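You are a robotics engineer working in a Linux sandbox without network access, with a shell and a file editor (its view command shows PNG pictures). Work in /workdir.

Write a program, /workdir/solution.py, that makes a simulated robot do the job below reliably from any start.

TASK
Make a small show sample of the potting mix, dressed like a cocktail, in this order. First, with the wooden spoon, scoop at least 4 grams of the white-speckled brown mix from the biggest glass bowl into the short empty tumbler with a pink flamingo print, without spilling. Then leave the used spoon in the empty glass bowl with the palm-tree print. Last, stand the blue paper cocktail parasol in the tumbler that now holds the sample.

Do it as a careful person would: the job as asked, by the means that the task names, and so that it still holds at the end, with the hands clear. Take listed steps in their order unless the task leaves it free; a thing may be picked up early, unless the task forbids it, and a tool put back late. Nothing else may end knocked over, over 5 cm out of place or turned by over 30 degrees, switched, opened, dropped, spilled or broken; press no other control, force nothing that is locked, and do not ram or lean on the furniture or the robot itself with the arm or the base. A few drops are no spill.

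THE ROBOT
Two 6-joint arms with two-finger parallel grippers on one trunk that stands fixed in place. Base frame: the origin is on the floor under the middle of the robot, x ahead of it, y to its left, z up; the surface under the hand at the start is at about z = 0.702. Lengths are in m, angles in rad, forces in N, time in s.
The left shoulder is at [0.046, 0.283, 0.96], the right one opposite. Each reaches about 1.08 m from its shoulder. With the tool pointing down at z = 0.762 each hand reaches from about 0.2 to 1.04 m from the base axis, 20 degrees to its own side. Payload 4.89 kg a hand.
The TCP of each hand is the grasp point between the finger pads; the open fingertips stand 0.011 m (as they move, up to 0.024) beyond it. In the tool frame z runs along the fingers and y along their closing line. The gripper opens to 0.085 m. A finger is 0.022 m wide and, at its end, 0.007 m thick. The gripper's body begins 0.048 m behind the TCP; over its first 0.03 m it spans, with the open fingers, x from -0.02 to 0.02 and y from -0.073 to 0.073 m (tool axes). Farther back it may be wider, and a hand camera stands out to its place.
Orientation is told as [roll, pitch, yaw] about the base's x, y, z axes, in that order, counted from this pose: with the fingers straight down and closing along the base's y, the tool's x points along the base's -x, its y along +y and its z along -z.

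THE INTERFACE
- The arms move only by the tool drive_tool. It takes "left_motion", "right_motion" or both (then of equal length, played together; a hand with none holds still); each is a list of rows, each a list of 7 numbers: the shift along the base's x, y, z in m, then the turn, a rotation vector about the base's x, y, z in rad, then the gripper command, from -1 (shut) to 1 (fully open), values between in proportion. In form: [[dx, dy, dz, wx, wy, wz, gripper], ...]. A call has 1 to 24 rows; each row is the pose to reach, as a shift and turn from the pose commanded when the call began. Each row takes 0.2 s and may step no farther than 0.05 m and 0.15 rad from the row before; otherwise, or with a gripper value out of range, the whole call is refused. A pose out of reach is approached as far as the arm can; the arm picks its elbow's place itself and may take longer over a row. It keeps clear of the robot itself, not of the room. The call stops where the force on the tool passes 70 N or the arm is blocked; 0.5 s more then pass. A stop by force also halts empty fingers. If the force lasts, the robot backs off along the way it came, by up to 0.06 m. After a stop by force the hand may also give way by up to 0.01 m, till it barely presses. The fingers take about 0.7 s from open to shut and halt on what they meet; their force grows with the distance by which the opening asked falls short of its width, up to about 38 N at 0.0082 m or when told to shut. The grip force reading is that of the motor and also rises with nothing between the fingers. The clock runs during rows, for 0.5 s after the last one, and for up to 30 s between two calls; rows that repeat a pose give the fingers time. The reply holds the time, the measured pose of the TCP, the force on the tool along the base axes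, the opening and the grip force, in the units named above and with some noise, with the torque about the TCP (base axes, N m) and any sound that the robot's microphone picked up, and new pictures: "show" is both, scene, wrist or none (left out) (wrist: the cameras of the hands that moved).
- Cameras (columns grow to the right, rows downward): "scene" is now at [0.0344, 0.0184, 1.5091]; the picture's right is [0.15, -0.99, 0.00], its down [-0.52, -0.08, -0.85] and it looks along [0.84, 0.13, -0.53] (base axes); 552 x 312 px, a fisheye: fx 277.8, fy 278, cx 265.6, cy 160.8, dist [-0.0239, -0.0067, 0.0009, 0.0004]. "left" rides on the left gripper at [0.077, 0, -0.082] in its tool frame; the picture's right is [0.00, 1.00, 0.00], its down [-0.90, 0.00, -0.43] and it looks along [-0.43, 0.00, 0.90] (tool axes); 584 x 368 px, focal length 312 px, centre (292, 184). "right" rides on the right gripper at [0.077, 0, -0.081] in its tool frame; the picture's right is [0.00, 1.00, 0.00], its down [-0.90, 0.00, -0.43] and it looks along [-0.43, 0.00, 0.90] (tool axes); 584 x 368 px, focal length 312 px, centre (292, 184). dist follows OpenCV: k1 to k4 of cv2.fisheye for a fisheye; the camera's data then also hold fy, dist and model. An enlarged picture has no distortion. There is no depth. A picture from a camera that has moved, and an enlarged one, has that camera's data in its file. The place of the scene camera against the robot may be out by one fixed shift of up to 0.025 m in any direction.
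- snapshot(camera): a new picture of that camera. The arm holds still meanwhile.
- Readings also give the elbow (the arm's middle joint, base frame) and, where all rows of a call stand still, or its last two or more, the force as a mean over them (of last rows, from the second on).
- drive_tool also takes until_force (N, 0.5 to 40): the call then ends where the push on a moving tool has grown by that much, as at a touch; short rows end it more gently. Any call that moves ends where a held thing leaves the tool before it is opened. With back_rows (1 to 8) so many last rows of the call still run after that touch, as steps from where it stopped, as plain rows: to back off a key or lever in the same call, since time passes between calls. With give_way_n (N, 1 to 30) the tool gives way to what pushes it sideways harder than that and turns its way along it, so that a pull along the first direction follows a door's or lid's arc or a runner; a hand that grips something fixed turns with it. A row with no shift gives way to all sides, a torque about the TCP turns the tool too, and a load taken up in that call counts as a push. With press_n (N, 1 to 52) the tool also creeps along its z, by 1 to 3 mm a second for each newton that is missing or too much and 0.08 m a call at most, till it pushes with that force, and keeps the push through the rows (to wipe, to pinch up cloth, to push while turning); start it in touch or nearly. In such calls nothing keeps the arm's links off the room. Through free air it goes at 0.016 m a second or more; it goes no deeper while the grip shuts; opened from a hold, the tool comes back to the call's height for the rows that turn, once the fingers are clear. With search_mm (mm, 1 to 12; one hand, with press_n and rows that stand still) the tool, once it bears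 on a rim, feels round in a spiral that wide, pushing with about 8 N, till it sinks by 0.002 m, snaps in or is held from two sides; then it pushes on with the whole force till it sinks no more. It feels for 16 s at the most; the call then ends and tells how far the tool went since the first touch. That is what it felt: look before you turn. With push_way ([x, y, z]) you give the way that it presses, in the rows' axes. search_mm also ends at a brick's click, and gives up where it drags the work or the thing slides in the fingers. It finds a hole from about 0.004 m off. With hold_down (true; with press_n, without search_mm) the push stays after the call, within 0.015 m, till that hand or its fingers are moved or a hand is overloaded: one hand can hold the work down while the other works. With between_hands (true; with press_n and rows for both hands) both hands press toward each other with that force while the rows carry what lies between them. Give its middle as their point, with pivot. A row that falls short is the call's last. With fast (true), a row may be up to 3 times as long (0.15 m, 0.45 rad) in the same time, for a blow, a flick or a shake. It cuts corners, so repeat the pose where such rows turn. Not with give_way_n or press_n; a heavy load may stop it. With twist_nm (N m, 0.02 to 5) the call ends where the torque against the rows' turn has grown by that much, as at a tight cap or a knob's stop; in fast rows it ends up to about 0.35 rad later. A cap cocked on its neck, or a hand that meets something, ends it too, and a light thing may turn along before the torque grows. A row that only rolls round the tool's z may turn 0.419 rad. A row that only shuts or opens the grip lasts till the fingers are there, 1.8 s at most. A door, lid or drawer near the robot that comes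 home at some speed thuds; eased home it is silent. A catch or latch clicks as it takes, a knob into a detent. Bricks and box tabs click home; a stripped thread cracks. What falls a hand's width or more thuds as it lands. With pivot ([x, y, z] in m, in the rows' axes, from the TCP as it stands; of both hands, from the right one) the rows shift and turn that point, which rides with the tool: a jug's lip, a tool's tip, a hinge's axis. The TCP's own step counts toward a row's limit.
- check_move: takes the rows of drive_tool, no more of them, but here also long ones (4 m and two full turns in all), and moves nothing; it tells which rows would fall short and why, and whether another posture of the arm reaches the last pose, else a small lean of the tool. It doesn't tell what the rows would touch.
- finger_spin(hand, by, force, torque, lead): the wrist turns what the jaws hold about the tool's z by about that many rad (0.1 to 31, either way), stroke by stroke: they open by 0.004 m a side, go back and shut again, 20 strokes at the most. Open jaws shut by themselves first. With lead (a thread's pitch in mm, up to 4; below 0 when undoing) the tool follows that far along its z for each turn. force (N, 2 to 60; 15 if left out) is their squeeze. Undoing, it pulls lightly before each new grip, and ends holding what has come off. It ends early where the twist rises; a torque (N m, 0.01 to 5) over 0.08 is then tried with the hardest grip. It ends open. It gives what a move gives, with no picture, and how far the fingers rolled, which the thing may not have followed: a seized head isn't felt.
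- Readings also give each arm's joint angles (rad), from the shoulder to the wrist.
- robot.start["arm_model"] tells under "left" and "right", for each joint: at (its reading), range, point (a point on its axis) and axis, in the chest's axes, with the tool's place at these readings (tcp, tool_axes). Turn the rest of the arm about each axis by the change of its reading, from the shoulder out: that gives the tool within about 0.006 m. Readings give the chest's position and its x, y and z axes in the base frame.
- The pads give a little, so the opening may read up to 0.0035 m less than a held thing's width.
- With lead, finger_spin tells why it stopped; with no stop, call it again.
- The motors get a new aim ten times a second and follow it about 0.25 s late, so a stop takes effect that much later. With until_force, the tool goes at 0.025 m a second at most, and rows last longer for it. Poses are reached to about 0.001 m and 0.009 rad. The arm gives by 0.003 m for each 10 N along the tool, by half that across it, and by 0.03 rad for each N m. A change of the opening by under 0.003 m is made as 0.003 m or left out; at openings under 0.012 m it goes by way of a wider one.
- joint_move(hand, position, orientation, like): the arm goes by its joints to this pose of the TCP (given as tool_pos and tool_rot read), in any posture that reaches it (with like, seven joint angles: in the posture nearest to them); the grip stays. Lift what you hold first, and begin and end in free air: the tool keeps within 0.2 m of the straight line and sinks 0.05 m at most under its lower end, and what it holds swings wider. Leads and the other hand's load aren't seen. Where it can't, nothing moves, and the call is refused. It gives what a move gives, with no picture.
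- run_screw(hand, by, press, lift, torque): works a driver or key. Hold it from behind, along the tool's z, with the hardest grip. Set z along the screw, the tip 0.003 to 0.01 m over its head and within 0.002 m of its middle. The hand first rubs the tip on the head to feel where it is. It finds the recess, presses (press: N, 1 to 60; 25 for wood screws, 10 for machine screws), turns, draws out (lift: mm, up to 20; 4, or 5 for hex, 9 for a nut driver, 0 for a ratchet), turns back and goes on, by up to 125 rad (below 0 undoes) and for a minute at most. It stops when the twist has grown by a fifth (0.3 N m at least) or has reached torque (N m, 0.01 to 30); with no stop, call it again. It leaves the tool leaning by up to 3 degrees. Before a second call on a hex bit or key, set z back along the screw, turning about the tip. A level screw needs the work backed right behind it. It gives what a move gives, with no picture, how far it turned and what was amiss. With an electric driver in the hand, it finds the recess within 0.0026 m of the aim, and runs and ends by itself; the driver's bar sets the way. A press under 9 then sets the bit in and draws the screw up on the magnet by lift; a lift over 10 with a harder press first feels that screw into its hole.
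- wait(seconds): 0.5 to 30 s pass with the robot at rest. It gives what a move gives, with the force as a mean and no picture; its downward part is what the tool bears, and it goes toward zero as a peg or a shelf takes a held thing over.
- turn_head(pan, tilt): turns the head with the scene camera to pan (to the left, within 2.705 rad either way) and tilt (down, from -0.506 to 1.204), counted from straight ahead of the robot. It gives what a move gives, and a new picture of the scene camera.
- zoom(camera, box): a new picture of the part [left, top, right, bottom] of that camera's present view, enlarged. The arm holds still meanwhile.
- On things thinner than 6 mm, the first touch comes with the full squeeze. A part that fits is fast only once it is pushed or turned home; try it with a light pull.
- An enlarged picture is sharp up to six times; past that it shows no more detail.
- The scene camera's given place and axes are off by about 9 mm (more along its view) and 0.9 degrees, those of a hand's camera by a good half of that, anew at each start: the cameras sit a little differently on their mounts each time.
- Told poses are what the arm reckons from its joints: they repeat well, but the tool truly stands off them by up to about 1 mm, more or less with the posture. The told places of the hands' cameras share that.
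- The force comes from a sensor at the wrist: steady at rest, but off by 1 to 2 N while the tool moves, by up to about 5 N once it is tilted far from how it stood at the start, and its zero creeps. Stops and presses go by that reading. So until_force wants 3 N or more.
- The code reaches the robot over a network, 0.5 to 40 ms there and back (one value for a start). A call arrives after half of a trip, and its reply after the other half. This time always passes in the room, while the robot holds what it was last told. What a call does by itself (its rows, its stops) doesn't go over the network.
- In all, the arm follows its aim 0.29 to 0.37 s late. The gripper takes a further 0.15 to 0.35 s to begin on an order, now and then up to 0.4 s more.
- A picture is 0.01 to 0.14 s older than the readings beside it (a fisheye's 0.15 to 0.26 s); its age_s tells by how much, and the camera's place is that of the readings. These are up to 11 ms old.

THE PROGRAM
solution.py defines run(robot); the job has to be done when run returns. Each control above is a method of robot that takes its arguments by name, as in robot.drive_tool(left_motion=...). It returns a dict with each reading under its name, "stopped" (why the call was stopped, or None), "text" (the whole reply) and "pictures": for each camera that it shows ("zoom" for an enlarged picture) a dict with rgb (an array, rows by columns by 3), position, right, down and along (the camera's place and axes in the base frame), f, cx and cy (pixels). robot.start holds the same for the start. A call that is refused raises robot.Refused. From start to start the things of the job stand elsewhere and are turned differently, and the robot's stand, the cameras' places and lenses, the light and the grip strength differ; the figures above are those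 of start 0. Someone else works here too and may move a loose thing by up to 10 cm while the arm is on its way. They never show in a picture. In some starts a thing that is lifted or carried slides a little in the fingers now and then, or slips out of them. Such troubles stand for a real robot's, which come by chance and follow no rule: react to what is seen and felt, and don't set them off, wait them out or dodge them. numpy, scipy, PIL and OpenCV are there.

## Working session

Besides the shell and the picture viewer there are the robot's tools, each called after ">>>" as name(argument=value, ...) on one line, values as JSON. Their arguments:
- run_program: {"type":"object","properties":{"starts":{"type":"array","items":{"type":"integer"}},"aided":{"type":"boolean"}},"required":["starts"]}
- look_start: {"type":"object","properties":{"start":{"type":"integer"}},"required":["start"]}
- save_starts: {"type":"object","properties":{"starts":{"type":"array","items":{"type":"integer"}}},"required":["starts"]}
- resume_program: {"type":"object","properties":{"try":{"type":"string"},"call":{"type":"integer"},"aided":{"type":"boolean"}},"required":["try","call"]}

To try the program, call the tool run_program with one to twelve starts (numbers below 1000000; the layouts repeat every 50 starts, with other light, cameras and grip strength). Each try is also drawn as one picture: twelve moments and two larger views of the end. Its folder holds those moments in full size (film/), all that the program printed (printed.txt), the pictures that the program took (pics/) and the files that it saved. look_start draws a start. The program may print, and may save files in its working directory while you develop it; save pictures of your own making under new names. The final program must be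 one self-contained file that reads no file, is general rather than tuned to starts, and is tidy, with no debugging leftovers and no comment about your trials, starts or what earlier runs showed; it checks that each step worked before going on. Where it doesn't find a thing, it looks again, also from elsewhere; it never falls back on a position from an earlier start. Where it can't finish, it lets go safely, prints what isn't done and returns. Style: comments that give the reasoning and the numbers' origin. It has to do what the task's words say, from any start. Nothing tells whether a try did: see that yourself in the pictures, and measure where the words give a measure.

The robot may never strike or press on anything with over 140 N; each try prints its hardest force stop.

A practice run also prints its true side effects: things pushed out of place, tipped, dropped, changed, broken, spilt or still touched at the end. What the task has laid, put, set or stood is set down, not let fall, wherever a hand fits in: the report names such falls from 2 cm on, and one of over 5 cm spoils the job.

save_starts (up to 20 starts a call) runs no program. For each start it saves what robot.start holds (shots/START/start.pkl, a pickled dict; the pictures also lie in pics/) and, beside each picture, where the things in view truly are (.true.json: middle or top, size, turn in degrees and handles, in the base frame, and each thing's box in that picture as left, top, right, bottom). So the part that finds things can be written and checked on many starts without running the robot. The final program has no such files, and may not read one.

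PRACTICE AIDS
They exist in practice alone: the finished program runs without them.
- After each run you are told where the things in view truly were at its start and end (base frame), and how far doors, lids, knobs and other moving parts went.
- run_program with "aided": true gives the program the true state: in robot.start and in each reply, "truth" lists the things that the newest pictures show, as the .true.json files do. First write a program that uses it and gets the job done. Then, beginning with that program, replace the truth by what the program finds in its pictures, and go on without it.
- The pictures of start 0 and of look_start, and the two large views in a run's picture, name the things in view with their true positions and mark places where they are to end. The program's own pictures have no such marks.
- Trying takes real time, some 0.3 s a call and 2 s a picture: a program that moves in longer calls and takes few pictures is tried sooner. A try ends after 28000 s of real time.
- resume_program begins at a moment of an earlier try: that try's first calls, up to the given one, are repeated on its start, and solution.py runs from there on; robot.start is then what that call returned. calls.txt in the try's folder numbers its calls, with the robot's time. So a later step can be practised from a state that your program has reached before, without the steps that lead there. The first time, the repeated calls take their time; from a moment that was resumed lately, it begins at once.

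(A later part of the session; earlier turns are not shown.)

```bash
cd /workdir && cat src/c_things.py
```

```text
# ---------------------------------------------------------------- glassware

def fit_rim(view, glass, place):
    """Refine the middle of a rim. Gives it, and how much of the rim shows."""
    points, tangents = circle(glass.radius)
    best = at(place, glass.rim)
    for scale in (0.005, 0.0025):
        best, quality = climb(lambda g: view.edges(g[:, None] + points, tangents, scale).mean(1),
                              best, [scale / 2, scale / 2, 0])
    return best, quality


def find_rims(view, glass, place, half, count=4):
    """Rims of this size near a place, as (middle, quality), the best first."""
    peaks = scan(view, at(place, glass.rim), half, [circle(glass.radius, 120)], count)
    return sorted((fit_rim(view, glass, p) for p, _ in peaks), key=lambda fit: -fit[1])


def print_share(view, glass, middle, colour):
    """The share of the glass's wall that shows this colour."""
    wall = [at(middle, FLOOR + k * (glass.rim - FLOOR))
            + circle(glass.floor + np.sqrt(k) * (glass.radius - glass.floor), 120)[0]
            for k in np.linspace(0.2, 0.9, 20)]
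    return view.has(colour, np.array(wall)).mean()


def is_described(view, glass, middle):
    """Whether the glass at this place is the one that the task describes."""
    if glass is BIG:
        mix = at(middle, MIX) + disc(0.07)
        return view.has("brown", mix).mean() > 0.25 and view.has("white", mix).mean() > 0.03
    # The table shows through an empty one, half way up even if its floor glares.
    # Over 0.4 of that looks plain, against about 0.15 in one full of grains.
    inside = at(middle, FLOOR + 0.04) + disc(glass.floor)
    empty = view.has("wood", inside).mean() > 0.25 and view.has("plain", inside).mean() > 0.3
    # A print takes up 0.04 of the wall or more, and a third of that where glare pales it.
    return empty and print_share(view, glass, middle, "green" if glass is EMPTY else "pink") > 0.005


def count_grains(view, middle):
    """A count of the grains in the tumbler, seen from above, that errs low:
    hidden grains are missed, and white ones, which look like glints, left out."""
    share = view.has("brown", at(middle, FLOOR + GRAIN) + disc(TUMBLER.floor)).mean()
    return share * (2 * TUMBLER.floor / GRAIN) ** 2


# ---------------------------------------------------------------- spoon

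# The spoon's pose is that of its tip, on the handle's middle line. Its x axis
# points out of the tip, and the head's hollow faces along its z axis.

# Its postures at rest, as the height of the head's middle and the pitch. At a bowl
# it leans in with its handle on the rim, or is propped up with its neck on the rim.
FLAT = (TABLE + HANDLE, 0.0)
POSTURES = {BIG: [(MIX + 0.008, deg(22)), (BIG.rim + 0.025, deg(-30))],
            EMPTY: [(FLOOR + 0.022, deg(29)), (EMPTY.rim + 0.022, deg(-22))]}


def spoon_point(pose, back=SPOON_LENGTH / 2):
    """The point of the handle's middle line this far behind the tip."""
    return pose[:3] - back * axes_of(pose)[:, 0]


def spoon_outline(poses, eye, length=SPOON_LENGTH):
    """Silhouette points and tangents for many poses, seen from eye."""
    axes = axes_of(poses).transpose(0, 2, 1)
    tip, along = poses[:, None, :3], axes[:, :1]
    a, b = SPOON_HEAD
    angles = np.linspace(-2.8, 2.8, 40)  # the neck takes the rest of the oval
    c, s = np.cos(angles), np.sin(angles)
    points = [tip + np.stack([a * (c - 1), b * s, 0 * c + 0.005], -1) @ axes]
    tangents = [unit(np.stack([-a * s, b * c, 0 * c], -1)) @ axes]
    back = np.arange(0.09, length - 0.008, 0.01)[:, None]
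    middle = tip - back * along
    # The handle widens from 0.011 at the neck to 0.013 at its end.
    side = unit(np.cross(along, middle - eye)) * (0.0049 + 0.0054 * back)
    for sign in (1, -1):
        points.append(middle + sign * side)
        tangents.append(np.broadcast_to(along, middle.shape))
    return np.concatenate(points, 1), np.concatenate(tangents, 1)


def spoon_rim(pose):
    """Points round the spoon as seen from above."""
    return spoon_outline(pose[None], pose[:3] + UP)[0][0]


def spoon_match(views, poses, scale):
    return np.mean([v.edges(*spoon_outline(poses, v.eye), scale).mean(1) for v in views], 0)


def fit_spoon(views, pose):
    """Refine the pose of a resting spoon; gives it and the fit's quality. Its
    height and pitch stay as they are unless there are two views to tell them."""
    to_tip = pose_of((SPOON_LENGTH / 2, 0, 0))
    best = compose(pose, -to_tip)
    free = len(views) > 1

    def score(middles, scale):
        sunk = TABLE - middles[:, 2] + SPOON_LENGTH / 2 * abs(np.sin(middles[:, 4]))
        return spoon_match(views, compose(middles, to_tip), scale) - 20 * np.maximum(sunk, 0)

    for scale in (0.005, 0.002):
        steps = scale * np.array([0.5, 0.5, 0.5 * free, 4, 4 * free, 0])
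        best, quality = climb(lambda g: score(g, scale), best, steps)
    pose = compose(best, to_tip)
    # Other things can have such an outline, but not its colour as well.
    line = spoon_point(pose, np.linspace(0.01, SPOON_LENGTH)[:, None])
    return pose, quality * min(1, min(view.has("wood", line).mean() for view in views) / 0.6)


def measure_spoon(views, pose):
    """As fit_spoon, from a view from above and another. Seen aslant on the table,
    its shadow can pass for it, so if it may be lying flat the first view decides."""
    pose, quality = fit_spoon(views, pose)
    tip, end = (views[0].on_plane(views[0].project(spoon_point(pose, back)), TABLE + HANDLE)
                for back in (0, SPOON_LENGTH))
    flat, _ = fit_spoon(views[:1], pose_of(tip, np.arctan2(tip[1] - end[1], tip[0] - end[0])))
    return flat if spoon_match(views, flat[None], 0.002)[0] > 0.7 * quality else pose, quality


def posture_of(pose):
    return spoon_point(pose, SPOON_HEAD[0])[2], pose[4]


def find_spoons(view, place, half, posture):
    """Spoons in this posture near a place, as (pose, quality), the best first.
    The head and neck are looked for first."""
    height, pitch = posture
    to_tip = pose_of((SPOON_HEAD[0], 0, 0))
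    poses = compose(np.array([pose_of(heading=h, pitch=pitch) for h in deg(np.arange(0, 360, 7.5))]), to_tip)
    middle = at(place, height)
    shapes = []
    for points, tangents in zip(*spoon_outline(poses, view.eye - middle, NECK)):
        flat, ahead = (view.on_plane(view.project(middle + p), height) - middle
                       for p in (points, points + 1e-3 * tangents))
        shapes.append((flat, unit(ahead - flat)))
    fits = [fit_spoon([view], poses[k] + pose_of(spot)) for spot, k in scan(view, middle, half, shapes, 5)]
    return sorted(fits, key=lambda fit: -fit[1])


def spoon_hold(back, lean, depth):
    """The hand's pose in the spoon's axes: it grips this far behind the tip,
    leans toward the handle's end, and has the handle depth beyond its TCP."""
    back, lean, depth = np.broadcast_arrays(back, lean, depth)
    return np.stack([-back - depth * np.sin(lean), 0 * back, depth * np.cos(lean),
                     0 * back, -lean, 0 * back], -1)


def fit_hold(view, hand, hold):
    """Refine the hand's hold on the spoon; gives it and the fit's quality. The
    spoon may have slid or pivoted between the pads. Its depth can't be told
    from the camera's own error, so a shift across it is let be."""
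    lean = -hold[4]
    back, depth = -hold[0] - hold[2] * np.tan(lean), hold[2] / np.cos(lean)
    across = pose_of(unit(np.cross(axes_of(compose(hand, inverse(hold)))[:, 0], hand[:3] - view.eye)))

    def score(g, scale):
        poses = compose(hand, inverse(spoon_hold(g[:, 0], g[:, 1], depth)))
        # Seen from behind, a slide looks much like a pivot, so a change has to earn
        # its keep: least for a slide backward, which is the way that the mix pushes.
        slide, pivot = g[:, 0] - back, abs(g[:, 1] - lean)
        doubt = np.maximum(9 * slide, -3 * slide) + 0.3 * np.minimum(pivot, 0.15)
        doubt += 0.02 * (g[:, 2] / 0.004) ** 2
        return spoon_match([view], poses + g[:, 2:] * across, scale) - doubt

    guesses = np.array(list(itertools.product(back + np.arange(-0.024, 0.013, 0.003),
                                              lean + deg(np.arange(-9, 48, 1.5)),
                                              np.arange(-0.004, 0.005, 0.002))))
    best = guesses[np.argmax(score(guesses, 0.003))]
    best, quality = climb(lambda g: score(g, 0.002), best, [0.001, 0.01, 0.001])
    return spoon_hold(best[0], best[1], depth), quality


# ---------------------------------------------------------------- parasol

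# The parasol's pose is that of the middle of its paper's edge; its z axis runs
# up the stick.

COMPASS = circle(1, 48)[0][:, :2]
PAPER = np.vstack([circle(CANOPY)[0], APEX * UP])
# With its middle at this height it just clears the bowls, and doesn't fall far if it slips.
CARRY = BIG.rim + 0.06


def canopy_reach(view):
    """How far the largest blue patch reaches, in pixels, in each direction of the
    compass; or None. A patch that runs out of the picture doesn't count, since
    its size is unknown."""
    blue = np.uint8(view.masks["blue"])
    # From below, the ribs cut the paper into sectors, which are joined again.
    joint = np.ones((max(5, int(np.sqrt(blue.sum()) / 7)) | 1,) * 2)
    patches, _ = cv2.findContours(cv2.morphologyEx(blue, cv2.MORPH_CLOSE, joint),
                                  cv2.RETR_EXTERNAL, cv2.CHAIN_APPROX_SIMPLE)
    corner = np.array(blue.shape[::-1]) - 1
    edge = max((p for p in patches if np.all((p > 0) & (p < corner))), key=cv2.contourArea, default=None)
    if edge is None or cv2.contourArea(edge) < 40:
        return None
    # However blurred, the true edge lies half way between the tones on its two sides.
    patch = cv2.fillConvexPoly(0 * blue, cv2.convexHull(edge), 1)
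    near, around = (cv2.dilate(patch, np.ones((size, size))) > 0 for size in (5, 13))
    tone = blur(view.rgb[..., 2] - view.rgb[..., 0], 0.7)
    half = (np.median(tone[patch * blue > 0]) + np.median(tone[around & ~near])) / 2
    pixels = np.argwhere(near & (tone > max(half, 5)))[:, ::-1] + 0.5
    return (pixels @ COMPASS.T).max(0) if len(pixels) else None


def guess_canopy(view):
    """A rough place from one view, or None. The paper's width tells its distance."""
    reach = canopy_reach(view)
    if reach is None:
        return None
    pixel, width = 2 * reach @ COMPASS / len(COMPASS), (reach + np.roll(reach, len(COMPASS) // 2)).max()
    place = view.eye + view.rays(pixel) * 2 * CANOPY * view.focal / width
    return place if place[2] > TABLE + 0.02 else view.on_plane(pixel, TABLE + 0.02)


def likeness(views, pose):
    """What speaks for this pose of the parasol, apart from the paper's outline, which is much
    the same either way up. From the side the stick shows; the top is all paper, while the
    ribs leave 0.7 of the underside; and one end of it rests on the table, or not far above."""
    middle, axes = pose[:3], axes_of(pose)
    stick = middle - np.linspace(0.03, 0.075, 20)[:, None] * axes[:, 2]
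    paper = middle + disc(0.8 * CANOPY) @ axes.T
    low_end = middle[2] + min(APEX * axes[2, 2], -STICK_TIP * axes[2, 2])
    return sum(view.edges(stick, axes[:, 2], 0.004).mean()
               + 2 * unit(view.eye - middle) @ axes[:, 2] * (view.has("bluish", paper).mean() - 0.84)
               for view in views) - 10 * abs(low_end - TABLE)


def fit_canopy(views, poses):
    """Refine guesses of the parasol's pose. Gives the likeliest, and the usual miss of
    the paper's outline, which is endless where too little paper shows. One view
    can't tell which way it leans, so that is only fitted to two or more."""
    reaches = [canopy_reach(view) for view in views]
    if any(reach is None for reach in reaches):
        return poses[0], np.inf
    free = np.eye(6)[[0, 1, 2, 4, 5] if len(views) > 1 else [0, 1, 2]]

    def refine(pose):
        def misfit(x):
            guess = compose(pose, x @ free)
            paper = guess[:3] + turn_of(guess).apply(PAPER)
            return np.concatenate([
                ((view.project(paper) @ COMPASS.T).max(0) - reach) / view.pixels_per_m(pose[:3])
                for view, reach in zip(views, reaches)])

        rough = least_squares(misfit, np.zeros(len(free)))
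        # Where fingers hide the paper's edge, the outline's miss counts for little.
        fit = least_squares(misfit, rough.x, loss="cauchy", f_scale=0.0003)
        pose, misses = compose(pose, fit.x @ free), np.abs(fit.fun)
        # A mean miss of 0.0005 weighs as much as a stick in plain view.
        return likeness(views, pose) - np.minimum(misses, 0.002).mean() / 0.0005, pose, np.median(misses)

    _, pose, miss = max(map(refine, poses), key=lambda fit: fit[0])
    # Edge-on, the paper's thin ends don't show, and it seems farther off than it is.
    facing = max(abs(unit(view.eye - pose[:3]) @ axes_of(pose)[:, 2]) for view in views)
    return pose, miss if facing > 0.2 else np.inf


def measure_canopy(views, place):
    """As fit_canopy, for a parasol that may stand, lie or be upside down."""
    leans = itertools.product(range(0, 360, 90), (30, 70, 110, 150))
    return fit_canopy(views, [pose_of(place, *deg(lean)) for lean in leans])


def tilt_of(pose):
    return np.arccos(np.clip(axes_of(pose)[2, 2], -1, 1))


def carrying(hand, hold):
    """The hand's pose, moved up or down to carry the parasol in it."""
    middle = compose(compose(hand, inverse(hold)), pose_of(-MIDDLE * UP))
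    return raised(hand, CARRY - middle[2])


def parasol_hold(height, lean, depth=0.0, aside=0.0):
    """The hand's pose in the parasol's axes: its fingers lean this far from the stick,
    meet it at this height with their middle so far aside, and go depth beyond it."""
    return compose(pose_of(height * UP, pitch=lean), pose_of((aside, 0, FINGERTIP - depth)))


def on_knob(hold):
    """Whether the fingertips are over the paper's peak, rather than at its edge or on the stick."""
    return compose(hold, pose_of(-FINGERTIP * UP))[2] > APEX / 2 and flattened(hold) is None


def paper_hold(lean, side, turn=0.0):
    """As parasol_hold, for a pinch on the faces of the paper, 0.008 in from its edge."""
    edge = pose_of(CANOPY * level(turn), turn, lean)
    return compose(edge, pose_of((FINGERTIP - 0.008) * UP, side * np.pi / 2))


def flattened(hold):
    """What becomes of a hold on the paper as the fingers shut, since the parasol
    turns till its paper lies flat between them. None for any other hold."""
    edge = compose(hold, pose_of((0.008 - FINGERTIP) * UP))
    if np.hypot(*edge[:2]) < CANOPY / 2:
        return None
    return paper_hold(np.arctan2(CANOPY, -APEX), np.sign(axes_of(hold)[2, 1]), np.arctan2(edge[1], edge[0]))


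def fit_knob_hold(view, hand, hold):
    """Refine a hold on the knob, about which the parasol may have swung between the pads.
    Gives it, and the share of the paper's edge that shows; the fingers hide the rest."""
    parasol = inverse(hold)
    knob = pose_of(compose(parasol, pose_of((APEX + KNOB / 2) * UP))[:3])

    def score(changes, gap):
        poses = compose(hand, compose(knob + changes, parasol - knob))
        axes = axes_of(poses).transpose(0, 2, 1)
        inside, outside = (view.has("bluish", poses[:, None, :3] + circle(radius)[0] @ axes).mean(1)
                           for radius in (CANOPY - gap, CANOPY + gap))
        # The knob can't have slid by more than a few mm and still be held.
        return inside - outside - np.sum((changes[:, :3] / 0.01) ** 2, 1)

    swings = np.array([pose_of(pitch=swing) for swing in deg(range(-45, 46, 3))])
    best = swings[np.argmax(score(swings, 0.003))]
    for gap in (0.002, 0.0007):
        best, quality = climb(lambda g: score(g, gap), best, gap * np.array([0.5, 0.5, 0.5, 0, 20, 0]))
    return inverse(compose(knob + best, parasol - knob)), quality


def drawing_out(pose):
    """The standing parasol's way out of its glass, whose rim is no higher than the
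    paper's peak. From a low one it comes upright; from a tall one it leans over as
    it comes, so that it stays low."""
    x, y, _ = axes_of(pose)[:, 2]
    pivot = pose[:3] + 0.008 * UP
    more = min(deg(72), np.arccos(np.clip((CARRY - pivot[2]) / 0.065, 0, 1))) - tilt_of(pose)
    way = []
    for drawn, share in ((0.035, 0), (0.065, 0.5), (0.097, 1)):
        turn = Rotation.from_rotvec(share * more * unit([-y, x + 1e-9, 0])) * turn_of(pose)
        way.append(np.r_[pivot + turn.apply(drawn * UP), turn.as_euler("ZYX")])
    return way
```

```bash
cd /workdir && cat src/d_robot.py; cat src/z_dev.py
```

```text
# ---------------------------------------------------------------- the robot

def gripper_shell():
    """Points on the gripper and on its camera's underside, in the hand's axes,
    with the fingers open just enough for the spoon's handle."""
    heights = np.arange(0, 0.141, 0.005)
    bends = (0, 0.030, 0.046, 0.086, 0.100, 0.110)  # above the fingertips
    across = np.interp(heights, bends, (0.021, 0.023, 0.047, 0.067, 0.067, 0.038))
    along = np.interp(heights, bends, (0.011, 0.011, 0.015, 0.020, 0.020, 0.038))
    layers = [square(1, 0.2) * (x, y, 0) + (z - FINGERTIP) * UP for x, y, z in zip(along, across, heights)]
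    layers.append(square(0.02, 0.004) + CAMERA_AT - 0.012 * UP)
    return np.reshape(layers, (-1, 3))


GRIPPER = gripper_shell()


def gripper_at(hand):
    return hand[:3] + turn_of(hand).apply(GRIPPER)


def clearance(points, glassware):
    """The least distance of the points from any (glass, middle); below zero,
    they meet it. Nothing gets under a bowl's flare from above, so its outside
    counts as upright, while its inside narrows by 0.3 of the depth."""
    gaps = []
    for glass, middle in glassware:
        out = np.linalg.norm(points[:, :2] - middle[:2], axis=1) - glass.radius
        above = points[:, 2] - glass.rim
        beside = np.maximum(out, 0.3 * np.minimum(above, 0) - out) - 0.002
        gaps.append(np.where((beside > 0) & (above > 0), np.hypot(beside, above), np.maximum(beside, above)))
    return np.min(gaps)


def crowding(points, glassware, views):
    """A cost for bringing these points among the things on the table; endless if
    they meet a glass. Other things are no taller than the glassware, and a place
    is surely free of them where a camera sees bare wood, or the parasol, behind it."""
    room = clearance(points, glassware)
    free = np.max([view.has(colour, points) for view in views for colour in ("wood", "blue")], 0)
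    doubt = np.mean((points[:, 2] < BIG.rim) * (1 - free))
    return 7 * doubt + 100 * max(0, 0.012 - room) if room > 0.002 else np.inf


def enlarged(robot, camera, lens, offset, reach):
    """An enlarged picture of the square at offset from the lens's centre."""
    size = np.array(lens["rgb"].shape[1::-1])
    reach = min(reach, size.min() / 2)
    middle = np.clip(offset + (lens["cx"], lens["cy"]), reach, size - reach)
    box = [int(edge) for edge in (*(middle - reach), *(middle + reach))]
    return robot.zoom(camera=camera, box=box)["pictures"]["zoom"]


class Head:
    """The scene camera. It takes in the whole table without turning, so one
    correction holds for all its pictures."""

    def __init__(self, robot):
        self.robot = robot
        self.lens = robot.turn_head(pan=0.0, tilt=0.85)["pictures"]["scene"]
        self.error = (np.eye(3), np.zeros(3))

    def picture(self, point, half):
        sight = point - self.lens["position"]
        x, y, z = (sight @ self.lens[k] for k in ("right", "down", "along"))
        # In a fisheye, the distance from the centre goes with the angle.
        offset = self.lens["f"] * np.arctan2(np.hypot(x, y), z) * unit([x, y + 1e-9])
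        return enlarged(self.robot, "scene", self.lens, offset, self.lens["f"] * half / np.linalg.norm(sight))

    def look(self, point, half):
        return View(self.picture(point, half), *self.error)

    def match(self, places):
        """Correct the camera by rims whose places are known. The rims fit better
        as the correction improves, so it is repeated. Gives whether all agree."""
        pictures = [self.picture(place, glass.radius + 0.08) for glass, place in places.items()]
        eye = np.array(self.lens["position"])
        for _ in range(3):
            turn, shift = self.error
            seen = np.array([find_rims(View(picture, turn, shift), glass, place, 0.06)[0][0]
                             for picture, (glass, place) in zip(pictures, places.items())])
            uncorrected = (seen - eye - shift) @ turn + eye
            self.error, agreed = head_error(eye, uncorrected, np.array([*places.values()]))
        return agreed


class Arm:
    """One arm with its gripper and camera. Moves are given as poses of the thing
    that it holds, or of the hand while that is empty."""

    def __init__(self, robot, side):
        self.robot, self.side = robot, side
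        self.lens = robot.start["pictures"][side]
        self.mount = pose_of()
        self.outward = 1 if side == "left" else -1
        self.shoulder = np.array([0.046, 0.283 * self.outward, 0.96])
        # Beside the work and out of the head camera's way.
        self.rest = pose_of((0.40, 0.45 * self.outward, 1.12))
        self.width = OPEN
        self.release()
        self.note(robot.start)

    def release(self):
        self.hold = pose_of()  # the hand's pose in the held thing's axes
        self.taken_at = None   # that thing's pose when it was taken
        self.cruise = 0.97     # the least height for travel; it clears the plant by the bowls

    @property
    def place(self):
        return compose(self.pose, inverse(self.hold))

    def wrist_joints(self, hand):
        """The two joints behind a hand, as in the arm's model: one 0.242 up the fingers,
        and the forearm's end 0.1 from it, across them in the arm's upright plane."""
        up = axes_of(hand)[:, 2]
        wrist = hand[:3] + 0.242 * up
        return wrist, wrist + 0.1 * unit(np.cross(up, np.cross(UP, wrist - self.shoulder)))

    def note(self, reply):
        self.pose = np.r_[reply[self.side + "_tool_pos"], reply[self.side + "_tool_rot"][::-1]]
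        self.gap = reply[self.side + "_opening"]

    def rows(self, poses):
        turns = (turn_of(poses) * turn_of(self.pose).inv()).as_rotvec()
        grip = np.full((len(poses), 1), 2 * self.width / OPEN - 1)
        return {self.side + "_motion": np.hstack([poses[:, :3] - self.pose[:3], turns, grip]).tolist()}

    def drive(self, poses, **options):
        """One call. Gives False if it ended at a touch that was asked for."""
        reply = self.robot.drive_tool(**self.rows(poses), **options)
        self.note(reply)
        stopped = reply["stopped"] or ""
        # Shut on nothing, the opening reads under 0.001; on paper, 0.0015.
        if self.taken_at is not None and ("left the tool" in stopped or self.gap < 0.001):
            self.release()
            raise Slipped
        if "as much as was asked" in stopped:
            return False
        if stopped or np.linalg.norm(self.pose[:3] - poses[-1, :3]) > 0.015:
            raise GiveUp(f"the {self.side} arm stopped short ({stopped or 'out of reach'})")
        return True

    def curve(self, waypoints):
        """The hand's smooth way through waypoints, as a function on 0 to 1."""
        knots = np.array([self.place, *waypoints])
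        # The wrist can't turn through the heading that points back at its shoulder.
        ahead = -0.3 * self.outward
        knots[:, 3] = (knots[:, 3] - ahead + np.pi) % (2 * np.pi) + ahead - np.pi
        marks = np.cumsum(np.r_[0, 0.3 + np.maximum(row_sizes(knots), row_sizes(compose(knots, self.hold)))])
        way = PchipInterpolator(marks / marks[-1], knots)
        return lambda shares: compose(way(shares), self.hold)

    def reaches(self, *waypoints):
        poses = self.curve(waypoints)(np.linspace(0, 1, 25)[1:])
        return "every row is in reach" in self.robot.check_move(**self.rows(poses))["text"]

    def move(self, *waypoints, pace=0.9, touch=None):
        """Move at no more than pace times the top speed. Each call starts and ends
        gently. With touch, stop at so many N, and give False if that happened."""
        if not self.reaches(*waypoints):
            raise OutOfReach(f"a place is out of the {self.side} arm's reach")
        way = self.curve(waypoints)
        for count in itertools.count(2):
            calls = -(-count // 24)
            eased = (1 - np.cos(np.linspace(0, np.pi, -(-count // calls) + 1)[1:])) / 2
            poses = way((np.arange(calls)[:, None] + eased).ravel() / calls)
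            if row_sizes(np.vstack([self.pose, poses])).max() <= pace:
                break
        options = {"until_force": touch} if touch else {}
        return all(self.drive(part, **options) for part in np.split(poses, calls))

    def route(self, target, height=None):
        """Waypoints up, across and down. Up there, the lower pitch keeps the wrist
        nearer, which spares reach; where that cramps the arm, it goes level instead.
        A move with no climb spares reach by going half way before it turns."""
        height = height or self.cruise
        ends = [p for p in (self.place, target) if p[2] < height - 0.01 and apart(self.place, target) > 0.03]
        way = [*(pose_of(at(p, height), p[3], min(p[4], target[4]), p[5]) for p in ends), target]
        if self.reaches(*way):
            return way
        half_way = pose_of(at((self.place + target) / 2, self.place[2]), *self.place[3:])
        return [*([pose_of(at(p, height), p[3]) for p in ends] or [half_way]), target]

    def travel(self, target, pace=0.9, touch=None):
        """As move, along a route. A touch is only felt for on the way down."""
        way = self.route(target)
        if touch and len(way) > 1:
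            self.move(*way[:-1], pace=pace)
            way = way[-1:]
        return self.move(*way, pace=pace, touch=touch)

    def fingers(self, width):
        self.release()
        self.width = width
        self.drive(np.tile(self.pose, (4, 1)))

    def take(self, hold, least, most):
        """Shut on a thing. Gives whether the opening lies in this range; if not, it opens again."""
        width = self.width
        self.fingers(0)
        if not least < self.gap < most:
            self.fingers(width)
            return False
        self.hold = hold
        self.taken_at = self.place
        return True

    def put(self, place):
        """Set the held thing down from above, let go of it and rise."""
        self.move(place, touch=3)
        place = self.place
        self.fingers(AJAR)
        self.move(raised(self.pose, 0.1))
        return place

    def put_back(self):
        """Return the held thing, if possible high enough for it to hang loose on the way."""
        above = raised(self.taken_at, 0.1)
        high = self.route(above, height=1.07)
        self.move(*(high if self.reaches(*high) else self.route(above)), pace=0.6)
        self.put(self.taken_at)

    def park(self):
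        if apart(self.pose, self.rest) > 0.01:
            self.travel(self.rest)

    def look(self, point=None, half=None):
        """The camera's whole view, or an enlarged one around a point."""
        axes = axes_of(self.pose) @ CAMERA_AXES
        if point is None:
            picture = self.robot.snapshot(camera=self.side)["pictures"][self.side]
        else:
            local = (point - self.pose[:3] - axes_of(self.pose) @ CAMERA_AT) @ axes
            scale = self.lens["f"] / local[2]
            picture = enlarged(self.robot, self.side, self.lens, scale * local[:2], scale * half)
        return View(picture, axes @ axes_of(self.mount) @ axes.T, axes @ self.mount[:3])

    def face(self, point):
        """Bring the camera to look at a point, from a height that keeps the fingers
        over the plants: down on near things, and at a slant on far ones. Gives
        False, and stays, if that is out of reach."""
        slant = np.clip(1.3 * (point[0] - 0.4), 0, 0.8)
        distance = max(0.3, (1.08 - point[2]) / np.cos(slant))
        # The camera looks 0.45 rad off the fingers; 0.4 keeps the point clear of them.
        camera = compose(pose_of(point, pitch=-slant), pose_of(distance * UP, pitch=0.4))
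        hand = compose(camera, pose_of(-CAMERA_AT))
        if not self.reaches(*self.route(hand)):
            return False
        self.width = OPEN
        self.travel(hand)
        return True

    def step(self, shift):
        """Shift the hand for a second view, if that is in reach."""
        aside = self.pose + pose_of(shift)
        return self.reaches(aside) and self.move(aside)

    def calibrate(self):
        """Picture the open fingers against three parts of the table."""
        pictures = []
        for y, pitch in ((0.30, 0.6), (0.38, 0.8), (0.45, 0.5)):
            self.move(pose_of((0.36, y * self.outward, 1.08), pitch=pitch))
            pictures.append(self.robot.snapshot(camera=self.side)["pictures"][self.side])
        self.mount = mount_error(pictures, (pictures[-1]["position"] - self.pose[:3]) @ axes_of(self.pose))
        self.park()


def row_sizes(poses):
    """The steps between poses, as shares of a row's limits (0.05 m, 0.15 rad)."""
    return np.maximum(np.linalg.norm(np.diff(poses[:, :3], axis=0), axis=1) / 0.05,
                      (turn_of(poses[1:]) * turn_of(poses[:-1]).inv()).magnitude() / 0.15)




# ================================================================ DEV ONLY
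import pickle, sys, time, traceback
np.set_printoptions(suppress=True, linewidth=200, precision=3)
DEV = dict(truth={}, t=0.0, n=0, job=None, pos={})
NAMES = {BIG: 'big palm-print bowl', EMPTY: 'medium palm-print bowl', TUMBLER: 'flamingo tumbler'}
LOG = open('log.txt', 'w')
def log(*a):
    print('%5.1f' % DEV['t'], *a, file=LOG, flush=True)
def mm(x): return np.round(np.array(x) * 1000).astype(int)
def dg(x): return np.round(np.degrees(x), 1)
def tc(name):
    t = DEV['truth'].get(name); return None if t is None else np.array(t['centre'])
def stack(): return '>'.join(f.name for f in traceback.extract_stack() if f.name in Job.__dict__)
class Spy:
    def __init__(s, robot): s.r = robot; s.start = robot.start; s.Refused = robot.Refused; s.see(robot.start)
    def see(s, rep):
        DEV['t'] = rep.get('time_s', DEV['t'])
        for t in rep.get('truth') or []:
            k = t['name'] + ('2' if t['name'] == 'flamingo tumbler' and t['centre'][0] > 0.8 else '')
            DEV['truth'][k] = t; c = np.array(t['centre']); j = DEV['job']
            held = j and ((k == 'wooden spoon' and j.right.taken_at is not None) or (k == 'paper cocktail parasol' and j.left.taken_at is not None))
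            if k in DEV['pos'] and np.linalg.norm(c - DEV['pos'][k]) > (0.004 if 'spoon' in k or 'parasol' in k else 0.0012) and not held: log('   * MOVED', k, mm(c - DEV['pos'][k]), 'tilt', t.get('tilt'), stack())
            DEV['pos'][k] = c
    def __getattr__(s, n):
        f = getattr(s.r, n)
        def g(**k):
            rep = f(**k); s.see(rep)
            if rep.get('stopped'): log('   stop:', rep['stopped'][:40], stack())
            if DEV.get('chk') and n == 'check_move' and 'every row' not in rep['text']: log('   check:', rep['text'][-DEV.get('chk', 60):].replace('\n', ' '))
            if n == 'drive_tool':
                for l in rep['text'].split('\n'):
                    if 'reach' in l or 'sound' in l or 'heard' in l: log('   text:', l[:150], stack())
            return rep
        return g
def patch(owner, name, after):
    f = owner[name] if isinstance(owner, dict) else getattr(owner, name)
    def g(*a, **k):
        r = f(*a, **k); after(r, *a, **k); return r
    if isinstance(owner, dict): owner[name] = g
    else: setattr(owner, name, g)
def keep(v, who, *a, **k):
    j = DEV['job']; DEV['n'] += 1; v.n = DEV['n']
    pickle.dump(dict(rgb=np.uint8(v.rgb), axes=v.axes, eye=v.eye, focal=v.focal, centre=v.centre, cam=getattr(who, 'side', 'head'), stack=stack(), truth=dict(DEV['truth']),
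                     right=j.right.pose, left=j.left.pose, hold=j.right.hold, spoon=j.spoon, places={g.name: p for g, p in j.places.items()}, t=DEV['t']), open('v%03d.pkl' % DEV['n'], 'wb'))
def spoon_err(pose):
    t = DEV['truth'].get('wooden spoon')
    if t is None: return ''
    return 'err c', mm((np.array(t['centre']) - pose[:3]) @ axes_of(pose) + [0.1495, 0, -0.002]).tolist(), 'h', mm((np.array(t['handles'][0]) - pose[:3]) @ axes_of(pose) + [0.2095, 0, 0]).tolist()
def par_err(pose):
    c = tc('paper cocktail parasol')
    return '' if c is None else mm((c - pose[:3]) @ axes_of(pose) + [0, 0, 0.0322])
def gerr(g, p):
    c = tc(NAMES[g]); return '' if c is None else mm((p - c)[:2])
patch(Head, 'look', keep); patch(Arm, 'look', keep)
patch(Arm, 'calibrate', lambda r, s: log('mount', s.side, mm(s.mount[:3]), dg(s.mount[3])))
patch(Head, 'match', lambda r, s, p: log('head', r, mm(s.error[1]), *[(g.name, mm(q)[:2].tolist(), gerr(g, q)) for g, q in p.items()]))
patch(Job, 'track', lambda r, s, g, v: log('  track', v.n, g.name, r if not r else mm(r), 'q %.2f' % fit_rim(v, g, s.places[g])[1], gerr(g, s.places[g])))
patch(Job, 'find_spoon', lambda r, s: log('spoon', r[0].n, mm(s.spoon[:3]), dg(s.spoon[3:5]), 'q %.2f' % spoon_match(r, s.spoon[None], 0.002)[0], *spoon_err(s.spoon)))
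patch(Job, 'spoon_lies_still', lambda r, s: log('  still', DEV['n'], r))
patch(Job, 'grip_spoon', lambda r, s, h: log('grip', r, mm(h[[0, 2]]), dg(-h[4]), mm(s.right.hold[[0, 2]]), dg(-s.right.hold[4]), s.right.gap, *(spoon_err(s.right.place) if r else '')))
patch(globals(), 'fit_hold', lambda r, v, hand, h: log('  hold', v.n, mm(r[0][[0, 2]]), dg(-r[0][4]), 'q %.2f' % r[1], *spoon_err(compose(hand, inverse(r[0])))))
patch(globals(), 'fit_canopy', lambda r, vs, p: log('  canopy', vs[-1].n, len(vs), mm(r[0][:3]), dg(tilt_of(r[0])), DEV['truth'].get('paper cocktail parasol', {}).get('tilt'), 'miss %.1f' % (r[1] * 1000), par_err(r[0])))
patch(Job, 'easiest', lambda r, s, p, h, *v: log('  easiest', len(h), *(['None'] if r[1] is None else (mm(r[1][2]), dg(r[1][4]), dg(compose(*r)[3:])))))
patch(globals(), 'fit_knob_hold', lambda r, v, hand, h: log('  knob', v.n, 'lean', dg(tilt_of(h)), dg(tilt_of(r[0])), 'q %.2f' % r[1], 'was', par_err(compose(hand, inverse(h))), 'now', par_err(compose(hand, inverse(r[0]))), 'tilt', dg(tilt_of(compose(hand, inverse(r[0])))), DEV['truth'].get('paper cocktail parasol', {}).get('tilt')))
patch(Job, 'lay_spoon', lambda r, s, g: log('laid', g.name, dg(s.spoon[4]), *spoon_err(s.spoon)))
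patch(Job, 'scoop', lambda r, s, swing: (s.head.look(s.right.place[:3], 0.08), log('scooped', DEV['n'])))
patch(Job, 'pour', lambda r, s: log('poured'))
patch(Job, 'grains_in_tumbler', lambda r, s: (log('count', DEV['n'], '%.1f' % r), print('count %.1f' % r)))
patch(Job, 'take_parasol', lambda r, s, p, slack: log('parasol taken', r is not None, s.left.gap, '' if r is None else par_err(compose(s.left.pose, inverse(r)))))
patch(Job, 'set_parasol', lambda r, s, h, side: log('parasol set', dg(side), r is not None and par_err(r)))
_init = Job.__init__
def _job_init(s, robot): _init(s, robot); DEV['job'] = s
Job.__init__ = _job_init
_run = run
def run(robot):
    t0 = time.time()
    try: _run(Spy(robot))
    except Exception: traceback.print_exc(file=LOG); print(traceback.format_exc()[-600:])
    log('end; real %.0f s' % (time.time() - t0))
```

```bash
cd /workdir && sed -n 1,340p src/e_job.py
```

```text
# ---------------------------------------------------------------- the job

# A fit's quality is the share of the outline that shows. Clutter and wood grain
# reach about 0.25; things in plain view give 0.45 and more.
LIKELY, SURE = 0.25, 0.36

# A grain weighs a third of a gram or more, so 12 make the 4 g. The count of
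# them errs low by about a fifth, which is the margin.
ENOUGH = 12

# The working hold has the handle right across the pads and just clear of the
# hand camera. The fingers then fit inside the big bowl. The last one has them
# outside it; it gives the mix more leverage, but reaches 0.1 farther.
WORKING_HOLDS = [spoon_hold(back, deg(lean), 0.008)
                 for back, lean in ((0.14, 36), (0.135, 36), (0.13, 36), (0.22, 44))]
# The parasol's holds come in ranks, the surest first. Its knob is under 0.005 long,
# so the fingers have to come right up to the paper: from the top while it stands.
STANDING_HOLDS = [[parasol_hold(APEX - 0.0005, 0)]]
# A fallen one is taken across the knob, with the fingers' edge (0.011 from their middle)
# just clear of the paper. Failing that it is taken by the stick: deeply, or less so where
# a glass or the table is close. All these leans keep the fingers off the paper's slope.
FALLEN_HOLDS = [[parasol_hold(APEX + 0.001, deg(lean), depth, -0.011 * np.sign(lean)) for lean, depth in rank]
                for rank in ([(78, 0.008)], [(-78, 0.008), (62, 0.006)])]
FALLEN_HOLDS += [[parasol_hold(up - STICK_TIP, deg(lean), depth)
                  for lean in (*range(-115, -69, 15), *range(55, 131, 15)) if abs(lean) > 90 or up < 0.04]
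                 for up, depth in ((0.035, 0.012), (0.047, 0.007), (0.025, 0.007),
                                   (0.06, 0.007), (0.012, 0.005))]
# Hemmed in by tall things, it may offer only its paper's edge or, upside down, the end of
# its stick. These holds come late in the ranks, since they only serve to move it away.
FALLEN_HOLDS.insert(5, [paper_hold(deg(lean), side) for lean in (75, 92, 110) for side in (1, -1)])
FALLEN_HOLDS.append([parasol_hold(0.006 - STICK_TIP, deg(lean), 0.006) for lean in (-155, 155, 178)])

# Ways of the spoon's tip, as (ahead of the glass's middle, height, pitch in
# degrees, and perhaps roll).
# The scoop dives in steeply, pushes on with the handle just over the rim, and
# levels out as it rises. Rocking it then sheds what would fall off on the way.
OVER_MIX = [(0.04, BIG.rim + 0.07, 5), (0.01, MIX + 0.06, 32)]
SCOOP = [(-0.003, MIX + 0.030, 40), (-0.003, MIX + 0.010, 40), (0.024, MIX - 0.022, 38),
         (0.048, MIX - 0.029, 32), (0.066, MIX - 0.020, 25), (0.072, MIX + 0.005, 17),
         (0.062, MIX + 0.035, 7), (0.050, MIX + 0.065, 0)]
SHED = [(0.05, MIX + 0.065, 3, 15), (0.05, MIX + 0.065, 3, -15), (0.05, MIX + 0.065, 0), (0.03, MIX + 0.10, -3)]
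# The load lies from 0.04 behind the tip to 0.01 beyond it. The pour starts with
# that over the opening, and dips the tip in as it tilts, so nothing can roll
# off outside. The grains cling up to about 60 degrees.
OVER_TUMBLER = [(r, TUMBLER.rim + z, p) for r, z, p in ((-0.02, 0.07, -3), (0.015, 0.03, 1))]
POUR = [(r, TUMBLER.rim + z, p) for r, z, p in (
    (0.015, 0.019, 6), (0.015, 0.0, 20), (0.014, -0.010, 30), (0.012, -0.018, 40), (0.009, -0.024, 50),
    (0.005, -0.028, 60), (0.001, -0.030, 70), (-0.004, -0.032, 82))]
OUT_OF_TUMBLER = [(r, TUMBLER.rim + z, p) for r, z, p in ((-0.006, 0.02, 80), (0.02, 0.07, 20))]
# The pour heaps the mix up toward 120 degrees; these sides of the floor stay bare.
BARE_SIDES = deg([-150, 30, -60])
# In a bowl it is let go with the head and the handle a few mm over their rests.
RESTS = {BIG: (0.055, MIX - 0.003, 20), EMPTY: (0.050, FLOOR + 0.002, 32)}


def tries(count, trouble):
    """Count off attempts, and give up when none is left."""
    yield from range(count)
    raise GiveUp(trouble)


class Job:
    def __init__(self, robot):
        self.left, self.right = Arm(robot, "left"), Arm(robot, "right")
        self.head = Head(robot)
        self.places = {}     # the middle of each glass's rim, as last seen
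        self.spoon = None    # its pose when it last rested
        self.bad_grips = []  # places of the gripper that gave no hold

    # ------------------------------------------------------------ finding

    def overviews(self):
        """Views of the table with their middles: from the head, and for as long
        as the caller goes on asking, from the hands."""
        for spots in ([(0.45, -0.05), (0.80, -0.02)], [(0.55, -0.35), (0.55, 0.30)]):
            self.left.park()
            self.right.park()
            yield from [(self.head.look(at(spot, 0.75), 0.3), spot) for spot in spots]
        for spot in itertools.product((0.35, 0.6, 0.85), (-0.3, -0.05, 0.2)):
            arm = self.left if spot[1] > 0 else self.right
            if arm.face(at(spot, 0.75)):
                view = arm.look()
                arm.park()
                yield view, spot

    def find_glassware(self):
        """Pick the three glasses out, and measure each from close by."""
        places = {}
        for view, spot in self.overviews():
            for glass in (TUMBLER, EMPTY, BIG):
                for place, quality in [] if glass in places else find_rims(view, glass, spot, 0.3):
                    if quality > LIKELY and is_described(view, glass, place) and self.right.face(place):
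                        place, quality = find_rims(self.right.look(), glass, place, 0.12)[0]
                        if quality > SURE:
                            places[glass] = place
                            break
            if len(places) == 3:
                return places
        raise GiveUp("not found: " + ", ".join(g.name for g in (TUMBLER, EMPTY, BIG) if g not in places))

    def survey(self):
        self.left.calibrate()
        self.right.calibrate()
        # The cameras only disagree if something was moved between their looks.
        for _ in tries(3, "the cameras don't agree on where the glassware is"):
            self.places = self.find_glassware()
            self.right.park()
            if self.head.match(self.places):
                return

    def track(self, glass, view):
        """Update a glass's place. Gives how far it has moved; None if unseen."""
        old = self.places[glass]
        new, quality = fit_rim(view, glass, old)
        if quality > LIKELY and apart(new, old) < 0.004:
            return 0.0
        new, quality = find_rims(view, glass, old, 0.12)[0]
        # An arm's round cap can pass for a rim. But through a glass's opening,
        # a quarter or more of what shows is table or mix.
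        opening = new + disc(glass.radius)
        if quality < SURE or np.mean(view.has("wood", opening) + view.has("brown", opening)) < 0.2:
            return None
        self.places[glass] = new
        return apart(new, old)

    def track_near(self, point, view):
        """Update the places of the glasses by a point. Gives whether any has moved by more
        than 0.008, which is how far the head and a hand can differ on a far one."""
        return any([(self.track(glass, view) or 0) > 0.008 for glass, place in self.places.items()
                    if apart(place, point) < glass.radius + 0.2])

    def glass_stands(self, glass, arm, view=None):
        """Whether a glass is seen where it was, by the head or else by a hand."""
        moved = self.track(glass, view or self.head.look(self.places[glass], glass.radius + 0.13))
        if moved is None:
            moved = self.track(glass, arm.look())
        return moved is not None and moved < 0.004

    def glassware_near(self, place, view):
        """The task's glasses and any small bowls, as (glass, middle)."""
        small = [(SMALL, middle) for middle, quality in find_rims(view, SMALL, place, 0.25) if quality > SURE]
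        return [*self.places.items(), *small]

    def bowl_with(self, pose):
        """The bowl that a spoon at this pose leans in, if any."""
        head = spoon_point(pose, SPOON_HEAD[0])
        return next((glass for glass in (BIG, EMPTY) if apart(head, self.places[glass]) < glass.radius - 0.02
                     and head[2] < glass.rim and pose[4] > deg(8)), None)

    def spoon_guesses(self):
        """Rough poses of the spoon: where it was left, then wherever it shows."""
        if self.spoon is not None:
            # On the bare glass of the empty bowl, it may have rolled onto its side.
            for roll in (0, 90, 60, -60) if self.bowl_with(self.spoon) is EMPTY else (0,):
                yield self.spoon + pose_of(roll=deg(roll))
        for view, spot in self.overviews():
            fits = find_spoons(view, spot, 0.3, FLAT)[:2]
            for glass, postures in POSTURES.items():
                for posture in postures if view.shows(self.places[glass]) else []:
                    fits += find_spoons(view, self.places[glass], glass.radius, posture)[:1]
            yield from (pose for pose, quality in sorted(fits, key=lambda fit: -fit[1]) if quality > LIKELY)

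    def find_spoon(self):
        """Measure the resting spoon from two sides. Gives those views."""
        def credit(fit):
            """In the empty bowl it is wood on wood with no shadow beside it, and
            shows faintly. So a fit right where it was left needs less proof."""
            stayed = self.spoon is not None and apart(spoon_point(fit[0]), spoon_point(self.spoon)) < 0.02
            return fit[1] + 0.08 * stayed

        for guess in self.spoon_guesses():
            if not self.right.face(spoon_point(guess)):
                continue
            views = [self.right.look()]
            nearby = find_spoons(views[0], guess, 0.15, posture_of(guess))
            fit = max(fit_spoon(views, guess), *nearby, key=credit)
            # A step across the handle shows how high each part of it is.
            across = level(fit[0][3] + np.pi / 2)
            if credit(fit) > LIKELY and self.right.step(-0.1 * across * np.sign(across @ (1, 1, 0))):
                views.append(self.right.look())
                fit = measure_spoon(views, fit[0])
                # Clutter seldom fits in both views, so a little less will do.
                if credit(fit) > SURE - 0.05:
                    self.spoon = fit[0]
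                    self.track_near(spoon_point(self.spoon), views[0])
                    return views
        raise GiveUp("the spoon is nowhere to be seen")

    # ------------------------------------------------------------ the spoon

    def setbacks(self, points):
        """How often a gripper at these points, or within 0.04 of them, has come to nothing."""
        return sum(max(0, 1 - np.linalg.norm(points.mean(0) - bad) / 0.04) for bad in self.bad_grips)

    def close_in(self, arm, stages, all_still, pace=0.9, touch=None):
        """Go through stages with a look at each. If something has been moved meanwhile,
        or is felt on the way, back out to the first of them and give False."""
        way_back = []
        for stage in stages:
            go = arm.move if way_back else arm.travel
            if not (go(stage, pace=pace, touch=touch) and all_still()):
                if way_back:
                    arm.move(*way_back, pace=pace)
                return False
            way_back.insert(0, stage)
        return True

    def spoon_lies_still(self):
        """Whether the resting spoon and the glassware by it are where they were. The
        gripper may hide them, so only what is plainly seen elsewhere has moved."""
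        view = self.head.look(spoon_point(self.spoon), 0.28)
        if self.track_near(self.right.pose, view):
            return False

        def shift(pose):
            return apart(spoon_point(pose, SPOON_HEAD[0]), spoon_point(self.spoon, SPOON_HEAD[0]))

        pose, quality = fit_spoon([view], self.spoon)
        if quality < LIKELY or shift(pose) > 0.012:
            pose, quality = find_spoons(view, self.spoon, 0.15, posture_of(self.spoon))[0]
        return quality < SURE or shift(pose) < 0.012

    def way_out(self, glassware):
        """The shift that draws the lying spoon from under a bowl's flare; lifted
        straight up, it would shove the bowl."""
        shift = np.zeros(3)
        for glass, middle in [] if self.bowl_with(self.spoon) else glassware:
            nearest = min(spoon_rim(self.spoon) - middle, key=lambda offset: np.hypot(*offset[:2]))
            under = glass.radius + 0.003 - np.hypot(*nearest[:2])
            if 0 < under < glass.radius - glass.floor and nearest[2] < -0.04:
                shift += under * unit(at(nearest, 0))
        return shift

    def carrying_holds(self, glassware, views):
        """Holds on the resting spoon that leave the gripper room, the best first.
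        Behind 0.21 the fingers stay outside a bowl that the spoon is laid in."""
        rated, way_out = [], self.way_out(glassware)
        for back, lean in itertools.product(np.arange(0.10, 0.261, 0.01), deg(np.arange(-20, 31, 10))):
            # As deep a hold as the table allows.
            sunk = TABLE - gripper_at(compose(self.spoon, spoon_hold(back, lean, 0.010)))[:, 2].min()
            hold = spoon_hold(back, lean, 0.010 + max(0, sunk) / np.cos(self.spoon[4] - lean))
            points = gripper_at(compose(self.spoon, hold))
            # Leaning fingers get only a corner on a lying handle, and that holds it
            # badly far from its balance point at 0.12.
            weakness = abs(lean) * (0.5 + 10 * abs(back - 0.12) * (sunk > 0))
            blocked = 50 * max(0, 0.002 - clearance(points + way_out, glassware))
            cost = (crowding(points, glassware, views) + blocked + weakness + self.setbacks(points)
                    + 3 * abs(back - 0.22) + 0.4 * (back < 0.205))
            if cost < np.inf:
                rated.append((cost, hold))
        rated.sort(key=lambda pair: pair[0])
        return [hold for cost, hold in rated if cost < rated[0][0] + 0.7]

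    def working_holds(self):
        """Working holds that the spoon allows as it rests."""
        return [hold for hold in WORKING_HOLDS if self.bowl_with(self.spoon) is BIG
                and clearance(gripper_at(compose(self.spoon, hold)), self.places.items()) > 0.003]

    def first_in_reach(self, holds, *poses):
        """The first hold in which the arm reaches over the spoon and, with 0.015 to
        spare, brings it to these poses."""
        poses = [raised(self.spoon, 0.14), *(pose + pose_of(0.015 * level(pose[3])) for pose in poses)]
        return next((h for h in holds if all(self.right.reaches(compose(p, h)) for p in poses)), None)

    def grip_spoon(self, hold):
        """Gives whether the spoon is in the hand."""
        arm = self.right
        grip = compose(self.spoon, hold)
        arm.width = AJAR
        # Down among the glassware by short steps, so that the hand can still draw
        # back from a glass that is on the move.
        stages = [raised(grip, up) for up in np.linspace(0.14, 0.03, 5)]
        if not self.close_in(arm, stages, self.spoon_lies_still):
            return False
        # Over the table the fingertips feel for it, then rise by what they gain
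        # in length as they shut.
        on_table = gripper_at(grip)[:, 2].min() < TABLE + 0.003
        if not arm.move(raised(grip, -0.005 * on_table), touch=4):
            arm.move(raised(arm.pose, 0.002))
        if arm.pose[2] > grip[2] + 0.007:
            self.bad_grips.append(gripper_at(grip).mean(0))
        elif self.spoon_lies_still() and arm.take(hold, 2 * HANDLE - 0.004, 2 * HANDLE + 0.003):
            return True
        arm.move(raised(grip, 0.14))
        return False

    def carry_spoon(self, views, glass):
        """Take the resting spoon to a bowl. If the hold doesn't suit both ends of
        the way, the spoon is only moved to where there is room for another."""
        arm, glassware = self.right, self.glassware_near(spoon_point(self.spoon), views[0])
        holds = self.carrying_holds(glassware, views)
        ahead, _, pitch = RESTS[glass]
        through = self.first_in_reach(holds, *self.tip_way(glass, [(ahead, glass.rim + 0.012, pitch)]))
        hold = self.first_in_reach(holds) if through is None else through
        if hold is None or not self.grip_spoon(hold):
            return
        if self.bowl_with(self.spoon) is None:
            arm.move(arm.place + pose_of(self.way_out(glassware) + 0.003 * UP), touch=4)
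            arm.move(raised(arm.place, 0.2), pace=0.7)
            self.check_hold(self.head.look(spoon_point(arm.place), 0.22))
            if hold[4] - arm.hold[4] > deg(20):
                # It has swung far down, so the hold is too weak. The table swings it back.
                self.bad_grips.append(gripper_at(compose(self.spoon, hold)).mean(0))
                arm.hold = hold
                return arm.put_back()
        if through is not None:
            with suppress(OutOfReach):
                return self.lay_spoon(glass)

        def cost(pose):
            hands = [gripper_at(compose(pose, h)) for h in (hold, spoon_hold(0.22, 0, 0.02))]
            return crowding(np.vstack([spoon_rim(pose), *hands]), glassware, views)

        flat = pose_of(at(self.spoon, TABLE + HANDLE), self.spoon[3])
        aside = min((flat + pose_of(shift) for shift in square(0.08, 0.02).reshape(-1, 3)), key=cost)
        arm.travel(raised(aside, 0.03), pace=0.7)
        self.spoon = arm.put(aside)

    def check_hold(self, view):
        """Allow for how the spoon now sits in the hand. Partly hidden by the gripper,
        it gives a quality of 0.16 or more, while a chance fit is mostly under 0.1."""
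        hold, quality = fit_hold(view, self.right.pose, self.right.hold)
        if quality > 0.12:
            self.right.hold = hold

    def glass_and_hold(self, glass):
        """Look at a glass and the held spoon. Gives whether the glass stands where it did."""
        view = self.head.look((self.places[glass] + self.right.pose[:3]) / 2, 0.22)
        # Once the spoon dips, the gripper hides its head.
        if self.right.place[4] < deg(10):
            self.check_hold(view)
        return self.glass_stands(glass, self.right, view)

    def tip_way(self, glass, way, swing=0.0):
        """Spoon poses along a way, in an upright plane through a glass's middle,
        or swung aside from that about the near rim."""
        x, y, _ = self.places[glass] - self.right.shoulder
        # The far bowls are best reached along the line from the shoulder. By the
        # near tumbler the arm clears its trunk with the spoon pointing left and back.
        heading = deg(120) if glass is TUMBLER else np.arctan2(y, x) + deg(5)
```

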